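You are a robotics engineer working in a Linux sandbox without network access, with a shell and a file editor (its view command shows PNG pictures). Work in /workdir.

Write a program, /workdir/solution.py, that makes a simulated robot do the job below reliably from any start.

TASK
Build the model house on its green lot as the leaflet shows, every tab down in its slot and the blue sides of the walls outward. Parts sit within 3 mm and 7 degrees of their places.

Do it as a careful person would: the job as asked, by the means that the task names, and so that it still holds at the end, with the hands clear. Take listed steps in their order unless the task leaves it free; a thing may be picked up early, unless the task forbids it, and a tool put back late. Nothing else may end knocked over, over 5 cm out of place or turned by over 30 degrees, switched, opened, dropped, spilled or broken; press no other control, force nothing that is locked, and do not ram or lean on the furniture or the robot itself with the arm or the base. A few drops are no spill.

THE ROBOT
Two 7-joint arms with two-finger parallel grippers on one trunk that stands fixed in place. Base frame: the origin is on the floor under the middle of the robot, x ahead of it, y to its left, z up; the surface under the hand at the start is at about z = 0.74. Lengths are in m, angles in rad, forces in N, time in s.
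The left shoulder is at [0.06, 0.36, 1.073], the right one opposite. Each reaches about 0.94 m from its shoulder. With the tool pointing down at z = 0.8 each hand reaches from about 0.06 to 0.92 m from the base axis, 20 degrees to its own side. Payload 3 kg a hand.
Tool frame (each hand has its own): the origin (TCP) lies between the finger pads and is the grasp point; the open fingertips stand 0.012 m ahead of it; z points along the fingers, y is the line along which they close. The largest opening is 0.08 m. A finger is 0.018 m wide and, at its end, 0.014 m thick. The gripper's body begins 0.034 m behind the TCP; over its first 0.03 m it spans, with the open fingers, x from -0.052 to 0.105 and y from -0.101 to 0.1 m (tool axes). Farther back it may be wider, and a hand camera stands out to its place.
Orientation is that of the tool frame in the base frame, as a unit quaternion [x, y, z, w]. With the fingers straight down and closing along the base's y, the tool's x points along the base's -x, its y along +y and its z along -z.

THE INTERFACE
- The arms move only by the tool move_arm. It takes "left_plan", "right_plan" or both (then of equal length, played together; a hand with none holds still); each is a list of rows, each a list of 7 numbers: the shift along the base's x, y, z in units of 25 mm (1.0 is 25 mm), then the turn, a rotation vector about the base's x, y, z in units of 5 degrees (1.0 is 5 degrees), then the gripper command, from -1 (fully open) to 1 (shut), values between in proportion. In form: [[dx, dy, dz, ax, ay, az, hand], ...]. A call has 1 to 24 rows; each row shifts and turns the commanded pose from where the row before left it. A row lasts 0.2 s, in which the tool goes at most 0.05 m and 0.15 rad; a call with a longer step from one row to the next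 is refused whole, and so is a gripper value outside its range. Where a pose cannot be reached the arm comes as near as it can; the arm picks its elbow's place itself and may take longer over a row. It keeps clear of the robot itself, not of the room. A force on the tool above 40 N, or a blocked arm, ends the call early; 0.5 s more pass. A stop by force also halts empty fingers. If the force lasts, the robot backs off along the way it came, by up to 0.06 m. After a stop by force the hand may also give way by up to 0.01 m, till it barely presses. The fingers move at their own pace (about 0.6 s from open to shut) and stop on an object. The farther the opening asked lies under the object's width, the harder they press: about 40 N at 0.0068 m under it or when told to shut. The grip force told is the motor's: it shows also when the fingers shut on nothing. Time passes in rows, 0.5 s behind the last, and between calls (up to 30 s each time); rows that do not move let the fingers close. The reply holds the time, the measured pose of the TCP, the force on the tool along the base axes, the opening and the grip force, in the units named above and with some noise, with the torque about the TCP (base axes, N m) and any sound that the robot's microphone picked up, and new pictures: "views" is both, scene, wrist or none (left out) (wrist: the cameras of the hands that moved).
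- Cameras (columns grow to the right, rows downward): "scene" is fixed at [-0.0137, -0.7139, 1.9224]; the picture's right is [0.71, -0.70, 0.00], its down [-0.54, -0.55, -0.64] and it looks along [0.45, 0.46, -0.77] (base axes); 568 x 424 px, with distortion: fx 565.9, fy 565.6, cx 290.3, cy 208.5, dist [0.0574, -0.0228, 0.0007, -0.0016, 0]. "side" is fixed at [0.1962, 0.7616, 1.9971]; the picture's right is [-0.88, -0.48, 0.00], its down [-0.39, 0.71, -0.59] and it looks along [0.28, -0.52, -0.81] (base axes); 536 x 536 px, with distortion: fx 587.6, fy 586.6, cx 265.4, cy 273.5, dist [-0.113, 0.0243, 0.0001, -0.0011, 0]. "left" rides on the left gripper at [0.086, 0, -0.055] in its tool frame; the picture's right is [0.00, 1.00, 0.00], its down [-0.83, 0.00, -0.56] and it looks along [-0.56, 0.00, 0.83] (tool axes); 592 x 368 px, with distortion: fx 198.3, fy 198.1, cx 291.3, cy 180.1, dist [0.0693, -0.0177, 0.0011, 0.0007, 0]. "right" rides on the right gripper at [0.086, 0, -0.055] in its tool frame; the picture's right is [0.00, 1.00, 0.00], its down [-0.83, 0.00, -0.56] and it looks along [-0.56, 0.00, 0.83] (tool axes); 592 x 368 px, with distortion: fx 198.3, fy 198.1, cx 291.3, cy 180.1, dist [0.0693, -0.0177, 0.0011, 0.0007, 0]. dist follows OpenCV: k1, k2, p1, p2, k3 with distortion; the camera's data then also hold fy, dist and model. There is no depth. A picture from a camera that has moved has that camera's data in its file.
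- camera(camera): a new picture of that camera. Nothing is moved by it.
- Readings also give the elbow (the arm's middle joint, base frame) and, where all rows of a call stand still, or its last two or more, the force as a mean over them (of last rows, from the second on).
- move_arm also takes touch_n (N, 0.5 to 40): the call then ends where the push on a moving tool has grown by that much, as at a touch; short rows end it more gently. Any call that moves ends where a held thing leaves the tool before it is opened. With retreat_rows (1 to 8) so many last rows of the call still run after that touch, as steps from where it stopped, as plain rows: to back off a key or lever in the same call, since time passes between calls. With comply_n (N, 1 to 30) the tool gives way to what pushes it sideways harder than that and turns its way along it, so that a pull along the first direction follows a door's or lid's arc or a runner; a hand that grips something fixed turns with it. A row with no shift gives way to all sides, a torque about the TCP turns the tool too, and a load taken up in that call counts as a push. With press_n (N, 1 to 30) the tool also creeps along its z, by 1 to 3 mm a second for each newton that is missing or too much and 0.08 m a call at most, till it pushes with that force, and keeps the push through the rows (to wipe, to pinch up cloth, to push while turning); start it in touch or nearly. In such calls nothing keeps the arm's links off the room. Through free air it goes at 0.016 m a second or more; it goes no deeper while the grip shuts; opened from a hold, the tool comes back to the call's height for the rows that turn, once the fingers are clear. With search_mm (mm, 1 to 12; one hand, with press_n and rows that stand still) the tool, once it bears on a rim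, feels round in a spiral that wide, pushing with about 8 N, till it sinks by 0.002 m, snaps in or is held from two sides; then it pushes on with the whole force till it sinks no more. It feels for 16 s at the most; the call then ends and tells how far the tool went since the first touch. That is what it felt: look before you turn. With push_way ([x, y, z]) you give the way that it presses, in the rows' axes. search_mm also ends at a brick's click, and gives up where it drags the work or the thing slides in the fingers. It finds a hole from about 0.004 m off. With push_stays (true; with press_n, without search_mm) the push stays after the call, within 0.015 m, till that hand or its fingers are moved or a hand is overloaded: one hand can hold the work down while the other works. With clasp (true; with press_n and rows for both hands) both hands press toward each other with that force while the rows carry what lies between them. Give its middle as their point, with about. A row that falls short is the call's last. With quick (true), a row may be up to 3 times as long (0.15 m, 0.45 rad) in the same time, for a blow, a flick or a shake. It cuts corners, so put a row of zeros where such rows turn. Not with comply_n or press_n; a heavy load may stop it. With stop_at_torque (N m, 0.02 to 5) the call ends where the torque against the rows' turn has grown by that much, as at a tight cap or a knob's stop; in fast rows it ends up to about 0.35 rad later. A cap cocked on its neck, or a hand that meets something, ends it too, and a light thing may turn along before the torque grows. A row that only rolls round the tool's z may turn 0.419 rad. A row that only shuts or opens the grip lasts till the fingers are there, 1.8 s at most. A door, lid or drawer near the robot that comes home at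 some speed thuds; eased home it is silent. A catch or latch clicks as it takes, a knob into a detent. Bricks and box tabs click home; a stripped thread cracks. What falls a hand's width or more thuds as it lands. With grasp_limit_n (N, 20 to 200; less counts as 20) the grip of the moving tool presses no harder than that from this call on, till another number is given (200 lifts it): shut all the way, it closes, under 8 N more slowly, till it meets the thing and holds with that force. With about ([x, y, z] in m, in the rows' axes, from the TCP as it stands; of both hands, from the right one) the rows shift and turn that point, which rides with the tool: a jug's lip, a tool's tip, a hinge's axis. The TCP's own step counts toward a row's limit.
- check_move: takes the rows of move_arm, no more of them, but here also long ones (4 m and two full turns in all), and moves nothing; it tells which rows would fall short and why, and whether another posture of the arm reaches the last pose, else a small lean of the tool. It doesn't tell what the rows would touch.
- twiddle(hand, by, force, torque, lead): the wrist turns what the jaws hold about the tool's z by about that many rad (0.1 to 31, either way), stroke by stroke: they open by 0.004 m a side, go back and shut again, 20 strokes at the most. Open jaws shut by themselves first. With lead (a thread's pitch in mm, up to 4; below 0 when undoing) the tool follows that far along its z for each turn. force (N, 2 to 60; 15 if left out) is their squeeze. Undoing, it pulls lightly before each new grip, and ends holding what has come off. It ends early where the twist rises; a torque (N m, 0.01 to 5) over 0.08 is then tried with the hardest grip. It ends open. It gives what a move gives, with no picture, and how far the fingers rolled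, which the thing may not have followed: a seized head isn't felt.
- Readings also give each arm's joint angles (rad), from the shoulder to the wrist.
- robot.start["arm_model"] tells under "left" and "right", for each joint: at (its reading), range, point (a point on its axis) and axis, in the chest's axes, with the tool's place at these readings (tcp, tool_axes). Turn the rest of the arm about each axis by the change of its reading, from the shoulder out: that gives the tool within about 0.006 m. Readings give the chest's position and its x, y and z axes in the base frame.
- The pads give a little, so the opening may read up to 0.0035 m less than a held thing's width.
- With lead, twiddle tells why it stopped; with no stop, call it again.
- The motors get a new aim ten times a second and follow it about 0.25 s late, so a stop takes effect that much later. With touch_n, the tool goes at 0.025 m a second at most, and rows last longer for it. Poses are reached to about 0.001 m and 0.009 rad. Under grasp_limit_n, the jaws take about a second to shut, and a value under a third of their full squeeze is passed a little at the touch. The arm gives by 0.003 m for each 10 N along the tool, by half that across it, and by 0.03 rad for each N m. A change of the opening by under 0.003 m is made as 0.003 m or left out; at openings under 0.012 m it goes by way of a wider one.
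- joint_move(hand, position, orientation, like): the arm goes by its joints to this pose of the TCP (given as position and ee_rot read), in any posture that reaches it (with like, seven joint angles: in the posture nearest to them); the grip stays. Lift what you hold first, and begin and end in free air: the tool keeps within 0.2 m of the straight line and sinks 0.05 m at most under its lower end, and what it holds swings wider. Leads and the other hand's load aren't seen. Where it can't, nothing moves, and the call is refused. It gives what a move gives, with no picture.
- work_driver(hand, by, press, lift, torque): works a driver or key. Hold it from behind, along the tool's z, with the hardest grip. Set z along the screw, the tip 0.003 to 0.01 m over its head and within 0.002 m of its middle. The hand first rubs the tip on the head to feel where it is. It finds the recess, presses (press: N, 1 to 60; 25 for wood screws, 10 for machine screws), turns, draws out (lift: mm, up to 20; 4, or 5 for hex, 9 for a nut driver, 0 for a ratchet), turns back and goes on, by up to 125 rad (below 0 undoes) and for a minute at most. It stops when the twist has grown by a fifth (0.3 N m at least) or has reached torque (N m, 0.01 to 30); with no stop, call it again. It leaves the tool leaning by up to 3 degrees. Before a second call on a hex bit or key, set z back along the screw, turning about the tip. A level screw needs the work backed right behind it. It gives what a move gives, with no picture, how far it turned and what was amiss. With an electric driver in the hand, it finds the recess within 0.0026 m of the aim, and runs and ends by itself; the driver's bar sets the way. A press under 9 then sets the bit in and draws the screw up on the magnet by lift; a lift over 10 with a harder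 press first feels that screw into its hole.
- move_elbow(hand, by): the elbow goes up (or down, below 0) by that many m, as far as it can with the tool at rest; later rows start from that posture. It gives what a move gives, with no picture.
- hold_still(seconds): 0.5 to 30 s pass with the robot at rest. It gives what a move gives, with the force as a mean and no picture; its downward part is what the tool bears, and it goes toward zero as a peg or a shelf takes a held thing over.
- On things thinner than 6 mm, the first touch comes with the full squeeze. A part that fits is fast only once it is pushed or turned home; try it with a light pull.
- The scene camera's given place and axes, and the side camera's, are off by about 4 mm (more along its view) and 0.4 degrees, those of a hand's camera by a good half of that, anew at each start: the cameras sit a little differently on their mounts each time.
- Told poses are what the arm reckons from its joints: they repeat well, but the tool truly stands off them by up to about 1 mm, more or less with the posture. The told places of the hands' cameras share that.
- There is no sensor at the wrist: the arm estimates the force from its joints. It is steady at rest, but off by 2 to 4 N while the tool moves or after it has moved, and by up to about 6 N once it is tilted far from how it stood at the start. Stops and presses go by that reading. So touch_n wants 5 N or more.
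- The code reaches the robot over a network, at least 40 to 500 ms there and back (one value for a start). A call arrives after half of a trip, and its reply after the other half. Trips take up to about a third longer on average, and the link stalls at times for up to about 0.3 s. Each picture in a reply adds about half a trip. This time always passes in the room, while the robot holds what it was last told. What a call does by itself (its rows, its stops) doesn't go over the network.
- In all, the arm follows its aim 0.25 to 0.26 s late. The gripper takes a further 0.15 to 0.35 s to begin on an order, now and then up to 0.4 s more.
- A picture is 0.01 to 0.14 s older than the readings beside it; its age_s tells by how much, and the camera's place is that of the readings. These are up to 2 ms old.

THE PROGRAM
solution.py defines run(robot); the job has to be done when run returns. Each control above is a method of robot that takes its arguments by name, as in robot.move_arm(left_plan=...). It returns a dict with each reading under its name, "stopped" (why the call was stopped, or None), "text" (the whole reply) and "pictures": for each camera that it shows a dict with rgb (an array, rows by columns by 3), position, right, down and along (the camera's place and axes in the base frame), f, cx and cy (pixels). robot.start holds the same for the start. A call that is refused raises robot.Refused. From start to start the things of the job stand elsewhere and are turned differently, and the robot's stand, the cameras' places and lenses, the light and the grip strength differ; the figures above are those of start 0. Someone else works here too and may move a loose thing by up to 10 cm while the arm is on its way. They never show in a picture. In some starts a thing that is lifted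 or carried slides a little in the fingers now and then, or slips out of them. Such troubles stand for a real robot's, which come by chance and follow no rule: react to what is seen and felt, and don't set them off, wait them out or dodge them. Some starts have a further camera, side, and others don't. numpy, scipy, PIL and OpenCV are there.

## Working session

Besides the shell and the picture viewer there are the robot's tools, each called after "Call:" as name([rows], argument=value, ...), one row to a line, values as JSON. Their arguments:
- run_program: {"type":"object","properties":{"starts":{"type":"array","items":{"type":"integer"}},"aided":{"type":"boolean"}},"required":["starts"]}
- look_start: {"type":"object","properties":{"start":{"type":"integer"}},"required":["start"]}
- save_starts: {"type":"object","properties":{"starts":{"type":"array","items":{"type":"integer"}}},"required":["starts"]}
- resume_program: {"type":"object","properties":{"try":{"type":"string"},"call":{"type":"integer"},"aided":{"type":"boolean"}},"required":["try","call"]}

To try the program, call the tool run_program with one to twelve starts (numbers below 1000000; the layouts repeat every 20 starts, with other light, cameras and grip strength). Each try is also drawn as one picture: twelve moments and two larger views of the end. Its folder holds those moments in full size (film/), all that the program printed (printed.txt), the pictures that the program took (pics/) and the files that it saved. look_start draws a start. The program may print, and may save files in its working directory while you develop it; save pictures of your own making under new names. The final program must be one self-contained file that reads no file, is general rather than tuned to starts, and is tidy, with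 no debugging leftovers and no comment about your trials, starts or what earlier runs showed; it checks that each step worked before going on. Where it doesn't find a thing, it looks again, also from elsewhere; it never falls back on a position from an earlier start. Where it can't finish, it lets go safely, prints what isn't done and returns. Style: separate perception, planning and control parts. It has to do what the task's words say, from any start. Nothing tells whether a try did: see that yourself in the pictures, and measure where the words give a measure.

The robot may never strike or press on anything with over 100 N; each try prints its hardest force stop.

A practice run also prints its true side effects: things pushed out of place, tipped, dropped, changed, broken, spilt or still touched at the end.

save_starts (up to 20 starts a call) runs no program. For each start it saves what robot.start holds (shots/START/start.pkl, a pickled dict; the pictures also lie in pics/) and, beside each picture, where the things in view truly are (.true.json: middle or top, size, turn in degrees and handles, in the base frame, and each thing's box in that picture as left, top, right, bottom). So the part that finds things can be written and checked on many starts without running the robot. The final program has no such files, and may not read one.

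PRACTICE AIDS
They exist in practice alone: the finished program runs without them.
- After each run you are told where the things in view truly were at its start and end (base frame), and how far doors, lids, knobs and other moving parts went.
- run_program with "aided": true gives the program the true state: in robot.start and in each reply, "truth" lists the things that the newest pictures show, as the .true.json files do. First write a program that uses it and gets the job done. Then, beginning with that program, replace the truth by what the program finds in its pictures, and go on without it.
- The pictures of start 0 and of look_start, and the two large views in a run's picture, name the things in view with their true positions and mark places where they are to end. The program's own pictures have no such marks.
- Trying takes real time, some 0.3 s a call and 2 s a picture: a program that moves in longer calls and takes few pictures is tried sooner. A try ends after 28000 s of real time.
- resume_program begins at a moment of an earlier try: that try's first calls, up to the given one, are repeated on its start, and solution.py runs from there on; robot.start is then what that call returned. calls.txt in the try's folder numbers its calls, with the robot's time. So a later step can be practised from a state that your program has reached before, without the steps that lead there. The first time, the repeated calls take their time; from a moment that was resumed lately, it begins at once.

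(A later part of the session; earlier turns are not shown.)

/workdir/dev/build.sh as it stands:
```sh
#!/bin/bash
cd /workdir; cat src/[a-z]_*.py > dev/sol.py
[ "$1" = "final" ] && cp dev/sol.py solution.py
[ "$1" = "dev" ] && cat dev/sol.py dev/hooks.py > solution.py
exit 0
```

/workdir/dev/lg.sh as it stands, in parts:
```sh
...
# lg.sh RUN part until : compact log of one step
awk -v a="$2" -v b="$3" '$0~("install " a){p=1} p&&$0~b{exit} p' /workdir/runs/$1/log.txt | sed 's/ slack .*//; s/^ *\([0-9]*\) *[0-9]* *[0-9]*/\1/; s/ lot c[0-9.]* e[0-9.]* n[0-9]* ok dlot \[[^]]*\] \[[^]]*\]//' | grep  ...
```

```bash
cd /workdir/dev; sed 's/ slack .*//; s/ lot c[0-9.]* e[0-9.]* n[0-9]* ok dlot \[[^]]*\] \[[^]]*\]//' ../runs/026_start300/log.txt | cut -c1-150 | head -50; python resume.py 024_start303 379 1
```

```text
   1   657    1 install gable
   1   657    1  locate gable
   5   664    2   search gable v2 c2.7 e0.72 n17195 ok at [690. 336. 761.] z[ 71. -70.   0.] ERR[ 0.3 -0.4  1.7]
   5   664    2  take gable
   5   664    3   pick left tilt0 g[47.6 10.8 23.6] o78
   5   664    3   pick_up gable
   7   670    3    confirm True c2.7 e0.75 n8946 ok [ 0.2 -0.4  0.1] [-0.2  0.   0.1] ERR[ 0.5 -0.8  1.9]
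   8   674    3    feel left - left [-0.1  0.4  0.1] [ 0.2 -0.1 -0.2] F[-1.1  0.9 -0.3] w78.8
   9   677    3    feel left - left [-0.4  0.3  0.1] [ 0.2 -0.3 -0.2] F[-0.8  0.5 -0.4] w78.8
  10   679    3     feel left TOUCH left [ 0.4 -0.1  3.5] [-0.1  0.2 -0. ] F[-1.5  0.6 -0.2] w79.1
  11   680    3     feel left - left [ 0.   0.  -0.4] [0. 0. 0.] F[-1.3  0.4 -0.2] w79.1
  11   680    3    skim 3.4
  12   682    3    take w68.3 F[-1.3  0.9 -0.8]
  13   684    3    feel left - left [ 0.2 -0.2 -0.1] [0. 0. 0.] F[-1.2  0.3  0.2] w68.3
  13   684    3  place NONE
  13   684    4  hand_over left
  19   700    4   fit_in_hand c1.9 e0.63 n12554 ok in tool [-0.2  0.2  1.6] [ 0.3  0.9 -0.2] ERR[-0.5  0.2 -0.3]
  20   704    4   feel right - left [ 0.4  0.2 -0.5] [-0.1  0.2 -0.1] F[ 0.8 -1.5 -1.1] w21.7
  21   707    4   feel right - left [-0.2 -0.4  0.2] [ 0.1 -0.3 -0.1] F[ 1.   0.  -0.8] w21.7
  22   708    4   take w5.6 F[ 1.  -0.2 -0.8]
  25   716    4  place right tilt0 k0 c0.1
  25   716    4  insert right
  28   728    5   post_observer d(tool) [194. 171. 116.]
  30   728    5   fit_in_hand c2.5 e0.86 n4374 ok in tool [-0.4 -0.  -0.1] [-0.  -0.  -0.1] ERR[ 0.5 -0.5 -0.2]
  30   728    5   fit_with_lot part c2.5 e0.86 n4394 ok seat [  1.3 -13.1  23.2] [0.2 0.5 0.1]
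  30   728    5   lower right
  31   734    5    feel right - left [-0.   0.4  0.3] [ 0.2 -0.   0.1] F[ 1.5 -0.4  1.6] w5.6
  32   738    5    feel right - left [-0.3  0.2  2.5] [ 0.2 -0.   0.1] F[ 1.  -1.4  3.4] w5.6
  35   740    5   fit_in_hand c2.3 e0.88 n4091 ok in tool [-0.1 -0.2 -1.1] [ 0.1  0.3 -0. ] ERR[0.7 0.4 2.3]
  35   740    6   fit_with_lot part c2.3 e0.88 n4019 ok seat [ 0.4 -0.3 -0.1] [-0.1  0.4  0.1]
  39   744    6  fit_with_lot part c2.3 e0.88 n4184 ok seat [ 0.4 -0.2 -0.1] [-0.   0.4  0.1]
  39   744    6 install porch
  39   744    6  locate porch
  45   760    7   search porch v2 c2.6 e0.75 n3456 ok at [ 750. -355.  768.] z[ -0.  -0. 100.] ERR[-0.1 -0.6  2.1]
  45   760    7  take porch
  45   760    8   pick right tilt0 g[ 0. -5. 41.] o58
  45   760    8   pick_up porch
  48   766    8    confirm True c2.7 e0.71 n3375 ok [-0.1  0.6 -0.1] [ 0. -0.  0.] ERR[-0.2 -0.   2.1]
  49   770    8    feel right - left [-0.5 -0.2 -0.2] [-0.1 -0.  -0.1] F[ 0.7 -0.7  0. ] w57.7
  50   772    8    feel right - left [-0.3  0.1 -0.4] [-0.1 -0.  -0.1] F[ 1.2 -2.1  0.3] w57.7
  51   774    8    take w40.9 F[ 1.5 -2.   0.2]
  52   776    8    feel right - left [-0.2  0.  -0.4] [0. 0. 0.] F[ 1.5 -1.5  0.8] w40.9
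  52   776    8  place right tilt0 k0 c0.2
  52   776    8  insert right
  55   790    8   post_observer d(tool) [ 87. 258. 196.]
  57   790    8   fit_in_hand c2.4 e0.87 n5515 ok in tool [-0.6 -0.2  0.2] [ 0.1 -0.  -0. ] ERR[ 1.2 -0.1  1.3]
  57   790    8   fit_with_lot part c2.4 e0.87 n5475 ok seat [ -0.4 -14.7  22.5] [-0.  -0.2 -0.1]
  57   790    9   lower right
  58   796    9    feel right - left [-0.6 -0.2  0.2] [ 0.  -0.3 -0.1] F[ 1.3 -1.3  1.3] w40.9
  59   799    9    feel right - left [-0.2  0.2  3.4] [-0.1 -0.  -0.1] F[ 3.2 -1.5  6.2] w40.9
placed 6
```

Call:
resume_program(try="024_start303", call=379, aided=true)

```text
start 303: the program ran to its end; ended at 881 s after 45 calls; force stops 0; side effects: none; picture: runs/027_start303/film.png
truly, at the start (base frame, m): model lot middle [0.558, 0.047, 0.751], turned 152.0 degrees; notched hall wall middle [0.72, 0.277, 0.778], turned 18.0 degrees; cross wall middle [0.709, 0.309, 0.778], turned 18.0 degrees; cross wall middle [0.699, 0.341, 0.778], turned 18.0 degrees; window wall middle [0.688, 0.373, 0.779], turned 18.0 degrees; door wall middle [0.677, 0.406, 0.779], turned 18.0 degrees; gable wall middle [0.667, 0.438, 0.793], turned 18.0 degrees; gable wall middle [0.656, 0.47, 0.793], turned 18.0 degrees; picket fence middle [0.646, 0.503, 0.764], turned 18.0 degrees; model chimney middle [0.665, -0.16, 0.804], turned -90.0 degrees; model porch middle [0.79, -0.086, 0.766], turned -15.0 degrees; model cypress middle [0.605, -0.343, 0.753], turned 28.0 degrees; model cypress middle [0.585, -0.278, 0.753], turned -100.0 degrees; model cherry tree middle [0.549, -0.165, 0.774], turned 122.0 degrees; model yard sign middle [0.789, -0.14, 0.768], turned 111.0 degrees; model roof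 middle [0.837, -0.311, 0.764], turned 88.0 degrees
truly, at the end (base frame, m): model lot middle [0.559, 0.048, 0.751], turned 152.0 degrees; notched hall wall middle [0.554, 0.017, 0.783], turned -28.0 degrees; cross wall middle [0.582, 0.002, 0.783], turned 62.0 degrees; cross wall middle [0.526, 0.032, 0.783], turned -118.0 degrees; window wall middle [0.529, -0.029, 0.785], turned -28.0 degrees; door wall middle [0.578, 0.063, 0.785], turned 152.0 degrees; gable wall middle [0.63, -0.024, 0.798], turned 62.0 degrees; gable wall middle [0.477, 0.058, 0.798], turned -118.0 degrees; picket fence middle [0.646, 0.503, 0.764], turned 18.0 degrees; model chimney middle [0.665, -0.16, 0.804], turned -90.0 degrees; model porch middle [0.79, -0.086, 0.766], turned -15.0 degrees; model cypress middle [0.605, -0.343, 0.753], turned 28.0 degrees; model cypress middle [0.585, -0.278, 0.753], turned -100.0 degrees; model cherry tree middle [0.549, -0.165, 0.774], turned 122.0 degrees; model yard sign middle [0.789, -0.14, 0.768], turned 111.0 degrees; model roof middle [0.837, -0.311, 0.764], turned 88.0 degrees
not done: porch, chimney, roof, cherry tree, cypress, cypress, sign, fence
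calls 45 sim 881 cpu 7
```

```bash
cd /workdir; ls; wc -l src/*; awk 'length>120 {print FILENAME": "FNR}' src/*; cat dev/build.sh; ls dev
```

```text
dev
pics
runs
shots
solution.py
src
start0
v
   218 src/a_geometry.py
   339 src/b_kit.py
   852 src/c_perception.py
   830 src/d_planning.py
   213 src/e_control.py
   544 src/f_job.py
  2996 total
src/c_perception.py: 134
#!/bin/bash
cd /workdir; cat src/[a-z]_*.py > dev/sol.py
[ "$1" = "final" ] && cp dev/sol.py solution.py
[ "$1" = "dev" ] && cat dev/sol.py dev/hooks.py > solution.py
exit 0
base.py
bench.py
build.sh
cal005.pkl
calls.py
collect.py
cols.pkl
data.py
e1.py
e2.py
e3.py
e4.py
e5.py
e6.py
ed.py
ends.py
fake.py
fixed0.pkl
fixed4.pkl
grips.py
hooks.py
jumps.py
lg.sh
lotfit.py
ls.py
meas.py
mkw.py
mkworld.py
par.sh
replay.py
resume.py
resurvey.py
route.py
s7.py
scan.py
see.py
sheet.py
sol.py
sol_old.py
st.py
state6.pkl
stats.py
stream.py
stress.py
t1.py
t10.py
t11.py
t12.py
t13.py
t14.py
t15.py
t16.py
t17.py
t18.py
t19.py
t2.py
t20.py
t21.py
t22.py
t23.py
t24.py
t25.py
t26.py
t27.py
t28.py
t29.py
t3.py
t30.py
t31.py
t32.py
t33.py
t34.py
t35.py
t36.py
t4.py
t40.py
t40r.py
t41.py
t42.py
t43.py
t44.py
t5.py
t50.py
t51.py
t52.py
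t53.py
t54.py
t55.py
t56.py
t6.py
t60.py
t61.py
t62.py
t63.py
t7.py
t8.py
t9.py
top.py
track.py
two.sh
util.py
world0.pkl
world1.pkl
world10.pkl
world11.pkl
world12.pkl
world13.pkl
world14.pkl
world15.pkl
world16.pkl
world17.pkl
world18.pkl
world19.pkl
world2.pkl
world3.pkl
world4.pkl
world5.pkl
world6.pkl
world7.pkl
world8.pkl
world9.pkl
```

```bash
cd /workdir; cat src/f_job.py
```

```text
# =============================================================================================
# The job
# =============================================================================================

SURVEY_SPOTS = [(0.36, 0.17), (0.6, 0.17), (0.6, 0.46), (0.36, 0.46)]
OVERSHOOT = 3 * MM
PECKS = [shift(2.2 * MM * spin[:3, 0]) for spin in ANY_TURN[::4]]
ATTEMPTS = 24
TRIES_PER_HOLD = 3


class Scout:
    """Gets the hands about, and keeps the world up to date with what their cameras see."""

    def __init__(self, rig, world):
        self.rig, self.world = rig, world

    def try_travel(self, hand, goal, opening=None, close=False):
        """Take a hand to a pose, if there is a clear way; `close` lets it come right up to the other hand."""
        things, other, table = self.world.known(hand.part), self.rig.other(hand).shape, self.world.table
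        scene = Obstacles(things + other, table) if close else Obstacles(things, table, other)
        load = hand.part and Thing(hand.part.kind, inverse(hand.grasp))
        route = Router(hand.arm, load, scene, hand.tool, goal, (hand.width, opening or hand.width)).plan()
        if not route:
            return False
        if opening and abs(opening - hand.opening) > 2 * MM:
            hand.follow(route[0], TRAVEL)
            hand.set_opening(opening)
            route = route[1:]
        hand.follow(sum(route, []), CARRY if load else TRAVEL)
        hand.raise_elbow()
        return True

    def travel(self, hand, goal, opening=None, close=False):
        if not self.try_travel(hand, goal, opening, close):
            hand.arm.balk(goal)
            raise Setback('the %s hand has no clear way' % hand.name)

    def park(self, hand):
        """Take an empty hand out of the way. Returns whether it is there."""
        if hand.is_at(hand.arm.parking, 0.03, 5 * DEG):
            return True
        if hand.part or not self.try_travel(hand, hand.arm.parking, close=True):
            return False
        hand.unwind()
        return True

    def go_alone(self, hand, goal, opening=None):
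        """Take a hand to a pose, with the other one out of the way if it can be."""
        parked = self.park(self.rig.other(hand))
        if not self.try_travel(hand, goal, opening, close=not parked):
            self.park(hand)
            self.park(self.rig.other(hand))
            self.travel(hand, goal, opening, close=True)

    def picture(self, hand):
        return self.rig.picture(hand, self.world)

    def look_at(self, points, distance, earlier, subject, hands=None):
        """A view of these points, from another side than the earlier views."""
        world, plans = self.world, []
        avoid = [unit(points.mean(0) - view.camera[:3, 3]) for view in earlier]
        for hand in hands or [hand for hand in self.rig.hands if not hand.part]:
            other = self.rig.other(hand)
            scene = Obstacles(world.known(), world.table, other.shape if other.part else other.arm.parked)
            plans.append(plan_view(hand.arm, hand.tool, points, distance, scene, Obstacles(world.known(subject)), avoid,
                                   34 if subject.kind is CHERRY else 50))
        plan = cheapest(plans, 2)
        if not plan:
            raise Setback('no camera can get a view')
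        hand = self.rig.hand_of(plan.arm)
        self.go_alone(hand, plan.tool, WIDEST)
        return self.picture(hand)

    def look_round(self, thing, distance, hands=None, count=3):
        """Views of a thing from different sides."""
        views = []
        for _ in range(count):
            views.append(self.look_at(landmarks(thing.kind, thing.pose), distance, views, thing, hands))
        self.world.review(views)
        return views

    def post_observer(self, worker, points, stops, avoid):
        """Bring the other hand to where it looks at these points across the worker's pads, clear of its next stops."""
        world, hand = self.world, self.rig.other(worker)
        working = worker.shape + [piece for stop in stops for piece in worker.arm.shape(stop, worker.width + 0.01)]
        plan = plan_view(hand.arm, hand.tool, points, 0.24, Obstacles(world.known(), world.table, working),
                         Obstacles(world.known(worker.part) + worker.shape), avoid, 30, 0.014, worker.tool[:3, 1])
        return [hand] if plan and self.try_travel(hand, plan.tool, WIDEST) else []

    def sweep_table(self, pitch, yaw):
        views = []
        for hand in self.rig.hands:
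            if hand.part or hand.tool[2, 3] < self.world.table.height + 0.24 and not self.park(hand):
                raise Setback('the %s hand is not free to search' % hand.name)
            hand.set_opening(WIDEST)
        for x, y in SURVEY_SPOTS:
            self.rig.move_both([camera_tool((x, y * hand.arm.side, 1.1), yaw * hand.arm.side * DEG, pitch * DEG)
                                for hand in self.rig.hands])
            views += [self.picture(hand) for hand in self.rig.hands]
        return views

    def survey(self):
        """Find everything, and calibrate both cameras on the lot."""
        world, views = self.world, self.sweep_table(28, 0)
        world.table.find_edges(views)
        world.stand.pose = find_stand(views, world.table)
        self.find_all([world.lot], views)
        world.calibrate(views)
        self.find_all([world.rack, world.strip], views)
        world.fill_rack()
        self.find_all(sorted((part for part in world.parts if part.kind not in RACK_ORDER),
                             key=lambda part: -part.kind.skin.area), views)
        world.calibrate(views + [view for hand in self.rig.hands for view in self.look_round(world.lot, 0.22, [hand])])

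    def find_all(self, things, views):
        spots = [self.world.find(thing, views)[1] for thing in things]
        for thing, spot in zip(things, spots):
            if thing.pose is None and not (spot is not None and self.examine(thing, spot, 0.24, 0.15)):
                self.hunt(thing, views)

    def examine(self, thing, spot, distance, radius):
        """Look at a spot from several sides till the thing is found there. Returns the views, or None."""
        views = []
        for count in (2, 3, 5):
            points = spot + 0.03 * sphere_points(20) if thing.pose is None else landmarks(thing.kind, thing.pose)
            while len(views) < count:
                views.append(self.look_at(points, distance, views, thing))
            self.world.review(views, thing)
            sure, likeliest = self.world.find(thing, views, (spot, radius))
            if sure and (np.linalg.norm(likeliest - spot) < 0.04 and distance < 0.25 or count > 2):
                return views
            if likeliest is not None and (sure or count > 2):
                spot, distance = likeliest, 0.2
                if not sure:
                    self.world.forget(thing)
        return None

    def hunt(self, thing, views=None):
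        """Search the whole table for a thing, and look closer at the likeliest place."""
        for pitch, yaw in ((28, 0), (42, 35), (15, -35)):
            self.world.forget(thing)
            if not views:
                views = self.sweep_table(pitch, yaw)
                self.world.review(views)
            likeliest = self.world.find(thing, views)[1]
            if likeliest is not None and (views := self.examine(thing, likeliest, 0.24, 0.15)):
                return views
            views = None
        self.world.forget(thing)
        raise Impasse('the %s is not to be found' % thing.kind.name)

    def locate(self, thing, distance=0.2, radius=0.15):
        """Make sure where a thing is. Returns the views that show it."""
        return thing.pose is not None and self.examine(thing, thing.middle, distance, radius) or self.hunt(thing)


class Builder:
    """Works through the leaflet, looking before each move and checking after it."""

    def __init__(self, robot):
        self.rig, self.world = Rig(robot), World()
        self.scout, self.arms = Scout(self.rig, self.world), [hand.arm for hand in self.rig.hands]
        self.steps = dict(zip(self.world.parts, LEAFLET_STEPS))
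        self.failed_grasps = {part: [] for part in self.steps}
        self.failed_sights = {part: [] for part in self.steps}
        self.placed, self.flawed, self.remedies_used = [], set(), {}

    def build(self):
        self.persist(self.scout.survey)
        for part in self.steps:
            if part.kind is ROOF:
                self.mend()
            self.persist(self.install, part)
            self.placed.append(part)
        self.mend()

    def mend(self):
        """Look the house over, and see again to every part that does not sit right and can still be got at."""
        self.flawed.clear()
        for part in self.persist(self.inspect):
            if self.persist(lambda: self.check(part, self.scout.look_round(part, 0.2))):
                continue
            if any(burden in self.placed for burden in burdens(self.world, part)):
                self.flawed.add(part)
            else:
                self.placed.remove(part)
                self.persist(self.install, part)
                self.placed.append(part)

    def persist(self, action, *arguments):
        """Try an action again and again, putting things straight after each setback."""
        setback = None
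        for _ in range(ATTEMPTS):
            try:
                if setback:
                    self.recover(setback)
                return action(*arguments)
            except Setback as latest:
                setback = latest
                print('setback:', setback)
        raise Impasse(setback)

    def recover(self, setback):
        """Open fingers that hold nothing, look for what was dropped or lost, and give up a hopeless hold."""
        for hand in self.rig.hands:
            hand.setbacks += 1
            if not hand.part and hand.opening == 0:
                hand.let_go(min(hand.width + 12 * MM, WIDEST))
        if isinstance(setback, Dropped):
            self.seek_fallen(setback.part)
        for hand in self.rig.hands:
            if hand.part and hand.setbacks >= 2 * TRIES_PER_HOLD:
                self.abandon(hand)
        if isinstance(setback, Lost) and not self.scout.examine(setback.thing, setback.thing.middle, 0.25, 0.15):
            self.free_hands()
            self.scout.hunt(setback.thing)

    def seek_fallen(self, part):
        part.pose = Relief(self.world.known(part), self.world.table).rest(part.kind, part.pose[None])[0]
        self.scout.locate(part, 0.3, 0.3)

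    def abandon(self, hand):
        """Set the held part down by feel alone, on free ground if the hand gets there."""
        part = hand.part
        self.scout.park(self.rig.other(hand))
        for tool in over_free_ground(self.world, hand.arm, part):
            if self.scout.try_travel(hand, tool):
                break
        hand.set_down(self.world.table.height)
        self.seek_fallen(part)

    def free_hands(self):
        for hand in self.rig.hands:
            if hand.part:
                self.put_down(hand.part)

    def seat(self, part):
        return self.world.lot.pose @ self.steps[part][1]

    def destination(self, part):
        return seat_on_lot(self.world, part, self.steps[part])

    def transfer(self, part, destination, squeeze=0):
        return Transfer(self.world, self.arms, part, destination, self.failed_grasps[part], squeeze)

    def is_seated(self, part, slack=1.0):
        off = misfit(part, self.seat(part))
        return off.aside < 1.8 * MM * slack and off.rise < 1.4 * MM * slack and off.turned < 3.5 * DEG * slack

    def is_started(self, part, rise=6.5 * MM):
        off = misfit(part, self.seat(part))
        return off.aside < (4.5 if off.rise < 2.5 * MM else 2.8) * MM and off.rise < rise and off.turned < 12 * DEG

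    def inspect(self):
        """The placed parts that a look round the house does not show seated."""
        views, doubtful = self.scout.look_round(self.world.lot, 0.25), []
        for part in self.placed:
            fit = self.world.fit_in_slot(part, nearest_twin(part.kind, self.seat(part), part.pose), views)
            if fit.covered > 500 and not (fit.good and self.is_seated(part, 1.3)):
                doubtful.append(part)
            part.pose = nearest_twin(part.kind, self.seat(part), part.pose)
        return doubtful

    def install(self, part):
        """Bring one part to its seat, from whatever state it is in."""
        if not self.rig.holder(part):
            self.free_hands()
            views = self.scout.locate(part)
            if misfit(part, self.seat(part)).worst < 12 * MM and self.check(part, views):
                return
            self.fetch(part)
        is_futile = self.rig.holder(part).setbacks >= TRIES_PER_HOLD
        place = not is_futile and self.arrange(part, self.destination(part))
        if not place:
            self.failed_grasps[part] += [self.rig.holder(part).grasp] if is_futile else []
            self.put_down(part, staging_ground(self.transfer(part, self.destination(part))))
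            raise Setback('the %s has to be taken anew' % part.kind.name)
        watchers = self.insert(self.rig.holder(part), place)
        if not self.check(part, [self.scout.picture(hand) for hand in watchers]):
            raise Setback('the %s is not seen to be seated' % part.kind.name)

    def check(self, part, views):
        """Whether the part is seated; one that has only started into its slot is pressed home first."""
        for force in (12, 24, None):
            believed = part.pose
            if not self.world.fit_in_slot(part, nearest_twin(part.kind, self.seat(part), believed), views).good:
                part.pose = believed
                return False
            if self.is_seated(part, 1.0 if force else 1.5):
                part.pose = nearest_twin(part.kind, self.seat(part), part.pose)
                return True
            if force and self.is_started(part) and self.press(part, force):
                views = self.scout.look_round(part, 0.2, count=2)
        return False

    def press(self, part, force):
        """Push a part down with the fingertips. Returns whether there was room to do so."""
        plan = plan_press(self.world, self.arms, part)
        if plan:
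            hand, rise = self.rig.hand_of(plan.arm), max(misfit(part, self.seat(part)).rise, 0)
            above, near, beyond = [shift(0, 0, height) @ plan.tool for height in (0.02, 4 * MM, -rise - 9 * MM)]
            self.scout.go_alone(hand, above, 1 * MM)
            hand.feel((near, GUARDED), (beyond, CREEP), touch=force)
            hand.follow([[above]], CAREFUL)
            part.pose = nearest_twin(part.kind, self.seat(part), part.pose)
        return bool(plan)

    def fetch(self, part):
        """Pick a part up, after clearing away whatever lies on it or bars the way to it."""
        for burden in burdens(self.world, part):
            if burden not in self.placed and self.clear_away(burden):
                self.scout.locate(part)
        if not self.take(part):
            self.dislodge(part)
        if not self.rig.holder(part):
            raise Setback('there was no room to take the ' + part.kind.name)

    def dislodge(self, part):
        """Apply one remedy to a part that is hemmed in: the mildest that can be used, and has not been too often."""
        remedies = [lambda: self.take(part, LEEWAY), lambda: self.shove(part), lambda: self.set_aside(part),
                    lambda: self.clear_neighbour(part), lambda: self.take(part, 2 * LEEWAY),
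                    lambda: self.shove(part, -np.inf)]
        uses = self.remedies_used.setdefault(part, np.zeros(len(remedies)))
        for k in np.argsort(uses + 0.55 * np.arange(len(remedies))):
            uses[k] += 1
            if remedies[k]():
                return

    def take(self, part, squeeze=0):
        """Pick a part up so that it can get to its seat, if need be by way of the table. Returns whether it can."""
        transfer = self.transfer(part, self.destination(part), squeeze)
        pick = transfer.pick()
        if not pick and (staging := staging_ground(transfer)):
            pick = self.transfer(part, staging, squeeze).pick()
        if pick:
            self.pick_up(part, pick)
        return bool(pick)

    def shove(self, part, gain=0.2):
        """Push a part upright in its slot, or to where it is easier to take. Returns whether there is a way."""
        transfer = self.transfer(part, None)
        plan = transfer.righting() if self.world.is_slotted(part) else transfer.shove(gain)
        if not plan:
            return False
        hand = self.rig.hand_of(plan.arm)
        self.scout.go_alone(hand, backed(plan.tool, BACK_OFF), 1 * MM)
        if not self.world.confirm(part, self.scout.picture(hand)):
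            raise Setback('the %s is not seen where it was' % part.kind.name)
        if not hand.feel((backed(plan.tool, 5 * MM), GUARDED), (plan.tool, CREEP)):
            hand.feel((shift(plan.stroke) @ plan.tool, GUARDED))
            part.pose = plan.outcome
        hand.follow([[backed(hand.tool, BACK_OFF)]], CAREFUL)
        return True

    def set_aside(self, part):
        """Move a part onto free ground. Returns whether there is a way to do so."""
        ground = free_ground(self.world, part, 60)
        pick = self.transfer(part, ground).pick() or self.transfer(part, ground, LEEWAY).pick()
        if pick:
            self.pick_up(part, pick)
            self.put_down(part)
        return bool(pick)

    def clear_away(self, part):
        """Get a loose part out of the way. Returns whether that could be done."""
        self.scout.locate(part)
        return (self.set_aside(part) or self.shove(part, -np.inf)) and bool(self.scout.locate(part))

    def clear_neighbour(self, part):
        """Get the nearest loose part out of this one's way. Returns whether that could be done."""
        gaps = {other: gap(part.kind.body, part.pose, other.kind.body, other.pose, 0.12)
                for other in self.world.known(part, *self.placed) if other in self.world.parts}
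        nearest = min(gaps, key=gaps.get, default=None)
        return nearest is not None and gaps[nearest] < 0.12 and self.clear_away(nearest)

    def pick_up(self, part, pick):
        hand = self.rig.hand_of(pick.arm)
        self.scout.go_alone(hand, backed(part.pose @ pick.grasp, BACK_OFF), pick.opening)
        if not self.world.confirm(part, self.scout.picture(hand)):
            self.failed_grasps[part].append(pick.grasp)
            raise Setback('the %s is not seen where it was' % part.kind.name)
        self.close_in(hand, part, pick)
        taken_at = hand.tool
        if hand.feel((shift(0, 0, 14 * MM) @ taken_at, GUARDED), touch=2 * TOUCH):
            hand.feel((taken_at, CREEP))
            hand.let_go(pick.opening)
            self.failed_grasps[part].append(pick.grasp)
            raise Setback('the %s does not come free' % part.kind.name)

    def close_in(self, hand, part, plan):
        tool = part.pose @ plan.grasp
        self.failed_grasps[part].append(plan.grasp)
        touched = hand.feel((backed(tool, 0.03), CAREFUL), (backed(tool, 6 * MM), GUARDED)) or hand.feel((tool, CREEP))
        if touched and distance_between(hand.tool, tool) > 2.5 * MM:
            hand.follow([[backed(tool, BACK_OFF)]], CAREFUL)
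            raise Setback('the fingers met something on their way to the ' + part.kind.name)
        deeper = hand.skim() if is_skimming(self.world.table, part, tool) else 0
        hand.take(part, backed(plan.grasp, -deeper), plan.width)
        self.failed_grasps[part].pop()

    def arrange(self, part, destination):
        """How the held part gets to a destination, after the handovers that it needs; None if it cannot."""
        transfer = self.transfer(part, destination)
        for relays in ((False, True), (False,), ()):
            hand = self.rig.holder(part)
            hold = hand.arm, hand.grasp, hand.part_width
            place = transfer.place(*hold)
            passing = not place and cheapest((transfer.handover(*hold, relay) for relay in relays), 1)
            if not passing:
                return place
            self.hand_over(hand, passing)

    def hand_over(self, giver, passing):
        taker, part = self.rig.other(giver), giver.part
        self.scout.go_alone(giver, passing.giver_tool)
        self.scout.travel(taker, backed(part.pose @ passing.grasp, BACK_OFF), passing.opening, close=True)
        expected = part.pose
        self.world.fit_in_hand(part, giver.tool, [self.scout.picture(hand) for hand in (taker, giver)])
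        giver.grasp = inverse(part.pose) @ giver.tool
        moved = difference(part.pose @ passing.grasp, expected @ passing.grasp)
        if np.linalg.norm(moved[:3]) > 5 * MM or np.linalg.norm(moved[3:]) > 6 * DEG:
            raise Setback('the %s has shifted in the fingers' % part.kind.name)
        self.close_in(taker, part, passing)
        giver.let_go(passing.release)
        self.scout.park(giver)

    def put_down(self, part, destination=None):
        """Lay the held part on the table, if it can be at the given destination."""
        place = (destination and self.arrange(part, destination)
                 or self.arrange(part, free_ground(self.world, part, 400)))
        if not place:
            raise Setback('there is nowhere to put the %s down' % part.kind.name)
        hand = self.rig.holder(part)
        tool = place.seat @ hand.grasp
        self.scout.go_alone(hand, shift(0, 0, 25 * MM) @ tool)
        hand.feel((shift(0, 0, 8 * MM) @ tool, GUARDED), (shift(0, 0, -0.5 * MM) @ tool, CREEP))
        hand.let_go(place.opening)

    def insert(self, hand, place):
        """Put the held part into its slot and let go. Returns the hands whose cameras see it."""
        part, failed_sights = hand.part, self.failed_sights[hand.part]
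        approach = Approach(self.world, part, place.seat, self.destination(part))
        self.scout.go_alone(hand, approach.hover @ hand.grasp)
        seated = approach.at(0) @ hand.grasp
        points = np.vstack([landmarks(part.kind, at)[::2] for at in (part.pose, approach.at(0))])
        watchers = [hand, *self.scout.post_observer(hand, points, [seated, backed(seated, BACK_OFF)], failed_sights)]
        for attempt in range(3):
            if not self.line_up(watchers, approach, place):
                break
            self.lower(hand, approach, searching=attempt > 0)
            felt_home, seen = approach.offset[2] < 1.5 * MM, self.sight(watchers)[0].credible
            rise = 6.3 * MM if felt_home or approach.leaning else 4.8 * MM
            if (seen or felt_home and attempt > 0) and self.is_started(part, rise):
                hand.let_go(place.opening)
                return watchers
            hand.feel((shift(0, 0, approach.height - approach.offset[2]) @ hand.tool, GUARDED), touch=3 * TOUCH)
        failed_sights.append(unit(points.mean(0) - (watchers[-1].tool @ CAMERA_ON_TOOL)[:3, 3]))
        raise Setback('the %s does not go in as it is held' % part.kind.name)

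    def line_up(self, watchers, approach, place):
        """Bring the held part over its slot as the cameras see them both. Returns whether they make it out."""
        hand, part = watchers[0], approach.part
        for _ in range(3):
            fit, lot_seen = self.sight(watchers)
            if not fit.good and not fit.plausible:
                return False
            if not lot_seen:
                raise Lost(self.world.lot)
            hover = approach.at(approach.height, 1) @ hand.grasp
            if not hand.is_at(hover, 15 * MM, 10 * DEG) or not self.transfer(part, self.destination(part)).placing(
                    hand.arm, place.index, hand.grasp, hand.part_width, LEEWAY):
                raise Setback('the %s or the lot has shifted' % part.kind.name)
            if hand.is_at(hover, 4 * MM, 2 * DEG):
                break
            hand.feel((hover, GUARDED))
        return True

    def lower(self, hand, approach, searching):
        """Gently down to the slot and, if the part goes in, firmly home; it may feel round for a slot it has missed."""
        kind = approach.part.kind

        def tool(rise, aside=0):
            return approach.at(rise, aside) @ hand.grasp

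        def has_missed():
            return approach.offset[2] > TAB_DEPTH - 1.5 * MM

        stops = [tool(approach.height, 1), tool(kind.entry + 6 * MM, 1), tool(kind.entry + 6 * MM)]
        poised, home = tool(kind.entry + 2 * MM), tool(-0.5 * MM if approach.leaning else -OVERSHOOT)
        if (hand.feel(*[(stop, GUARDED) for stop in stops], (poised, CREEP))
                and approach.offset[2] > kind.entry + 3 * MM):
            return
        hand.feel((home, CREEP), touch=2 * TOUCH)
        if searching and has_missed() and not kind.is_round:
            hand.grope(-approach.seat[:3, 2], 10, 3 * MM)
        for beside in PECKS if searching and kind.is_round else ():
            if has_missed():
                hand.feel((shift(0, 0, 2 * MM) @ hand.tool, CREEP))
                hand.feel((beside @ poised, CREEP), (beside @ home, CREEP), touch=1.5 * TOUCH)
        if approach.offset[2] > 1.2 * MM and not has_missed() and not approach.leaning:
            hand.feel((shift(0, 0, -approach.offset[2] - OVERSHOOT) @ hand.tool, CREEP), touch=3.5 * TOUCH)
        hand.ease()

    def sight(self, watchers):
        """Measure how the part is held and where the lot is. Returns the part's fit, and whether the lot is seen."""
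        hand, part, world, lot = watchers[0], watchers[0].part, self.world, self.world.lot
        views = [self.scout.picture(watcher) for watcher in watchers]
        world.review(views, part)
        fit, believed = world.fit_in_hand(part, hand.tool, views), part.pose
        joint_fit, lot_fit = world.fit_with_lot(part, held_freedom(part.kind, hand.tool), views)
        if not lot_fit.good and world.find(lot, views, (lot.middle, 0.15), margin=1.5)[0]:
            part.pose = believed
            joint_fit, lot_fit = world.fit_with_lot(part, held_freedom(part.kind, hand.tool), views)
        if not (fit.good and joint_fit.good):
            part.pose = believed
        hand.grasp = inverse(part.pose) @ hand.tool
        return fit, lot_fit.good or lot_fit.plausible

    def withdraw(self):
        """Lay down whatever is still held, and take both hands away."""
        self.free_hands()
        hands = sorted(self.rig.hands, key=lambda hand: -hand.tool[2, 3])
        if not all([self.scout.park(hand) for hand in hands]) and not all([self.scout.park(hand) for hand in hands]):
            raise Setback('the hands have no clear way back')

    def release(self):
        """The last resort: lower what is held straight down onto whatever is there, and let go."""
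        for hand in self.rig.hands:
            if hand.part:
                hand.set_down(self.world.table.height)


def run(robot):
    builder = Builder(robot)
    for stage in (builder.build, lambda: builder.persist(builder.withdraw), builder.release):
        try:
            stage()
        except (Impasse, Setback) as reason:
            print('stopped:', reason)
    missing = [part.kind.name for part in builder.steps if part not in builder.placed or part in builder.flawed]
    print('not done: ' + ', '.join(missing) if missing else 'the house is built')
```

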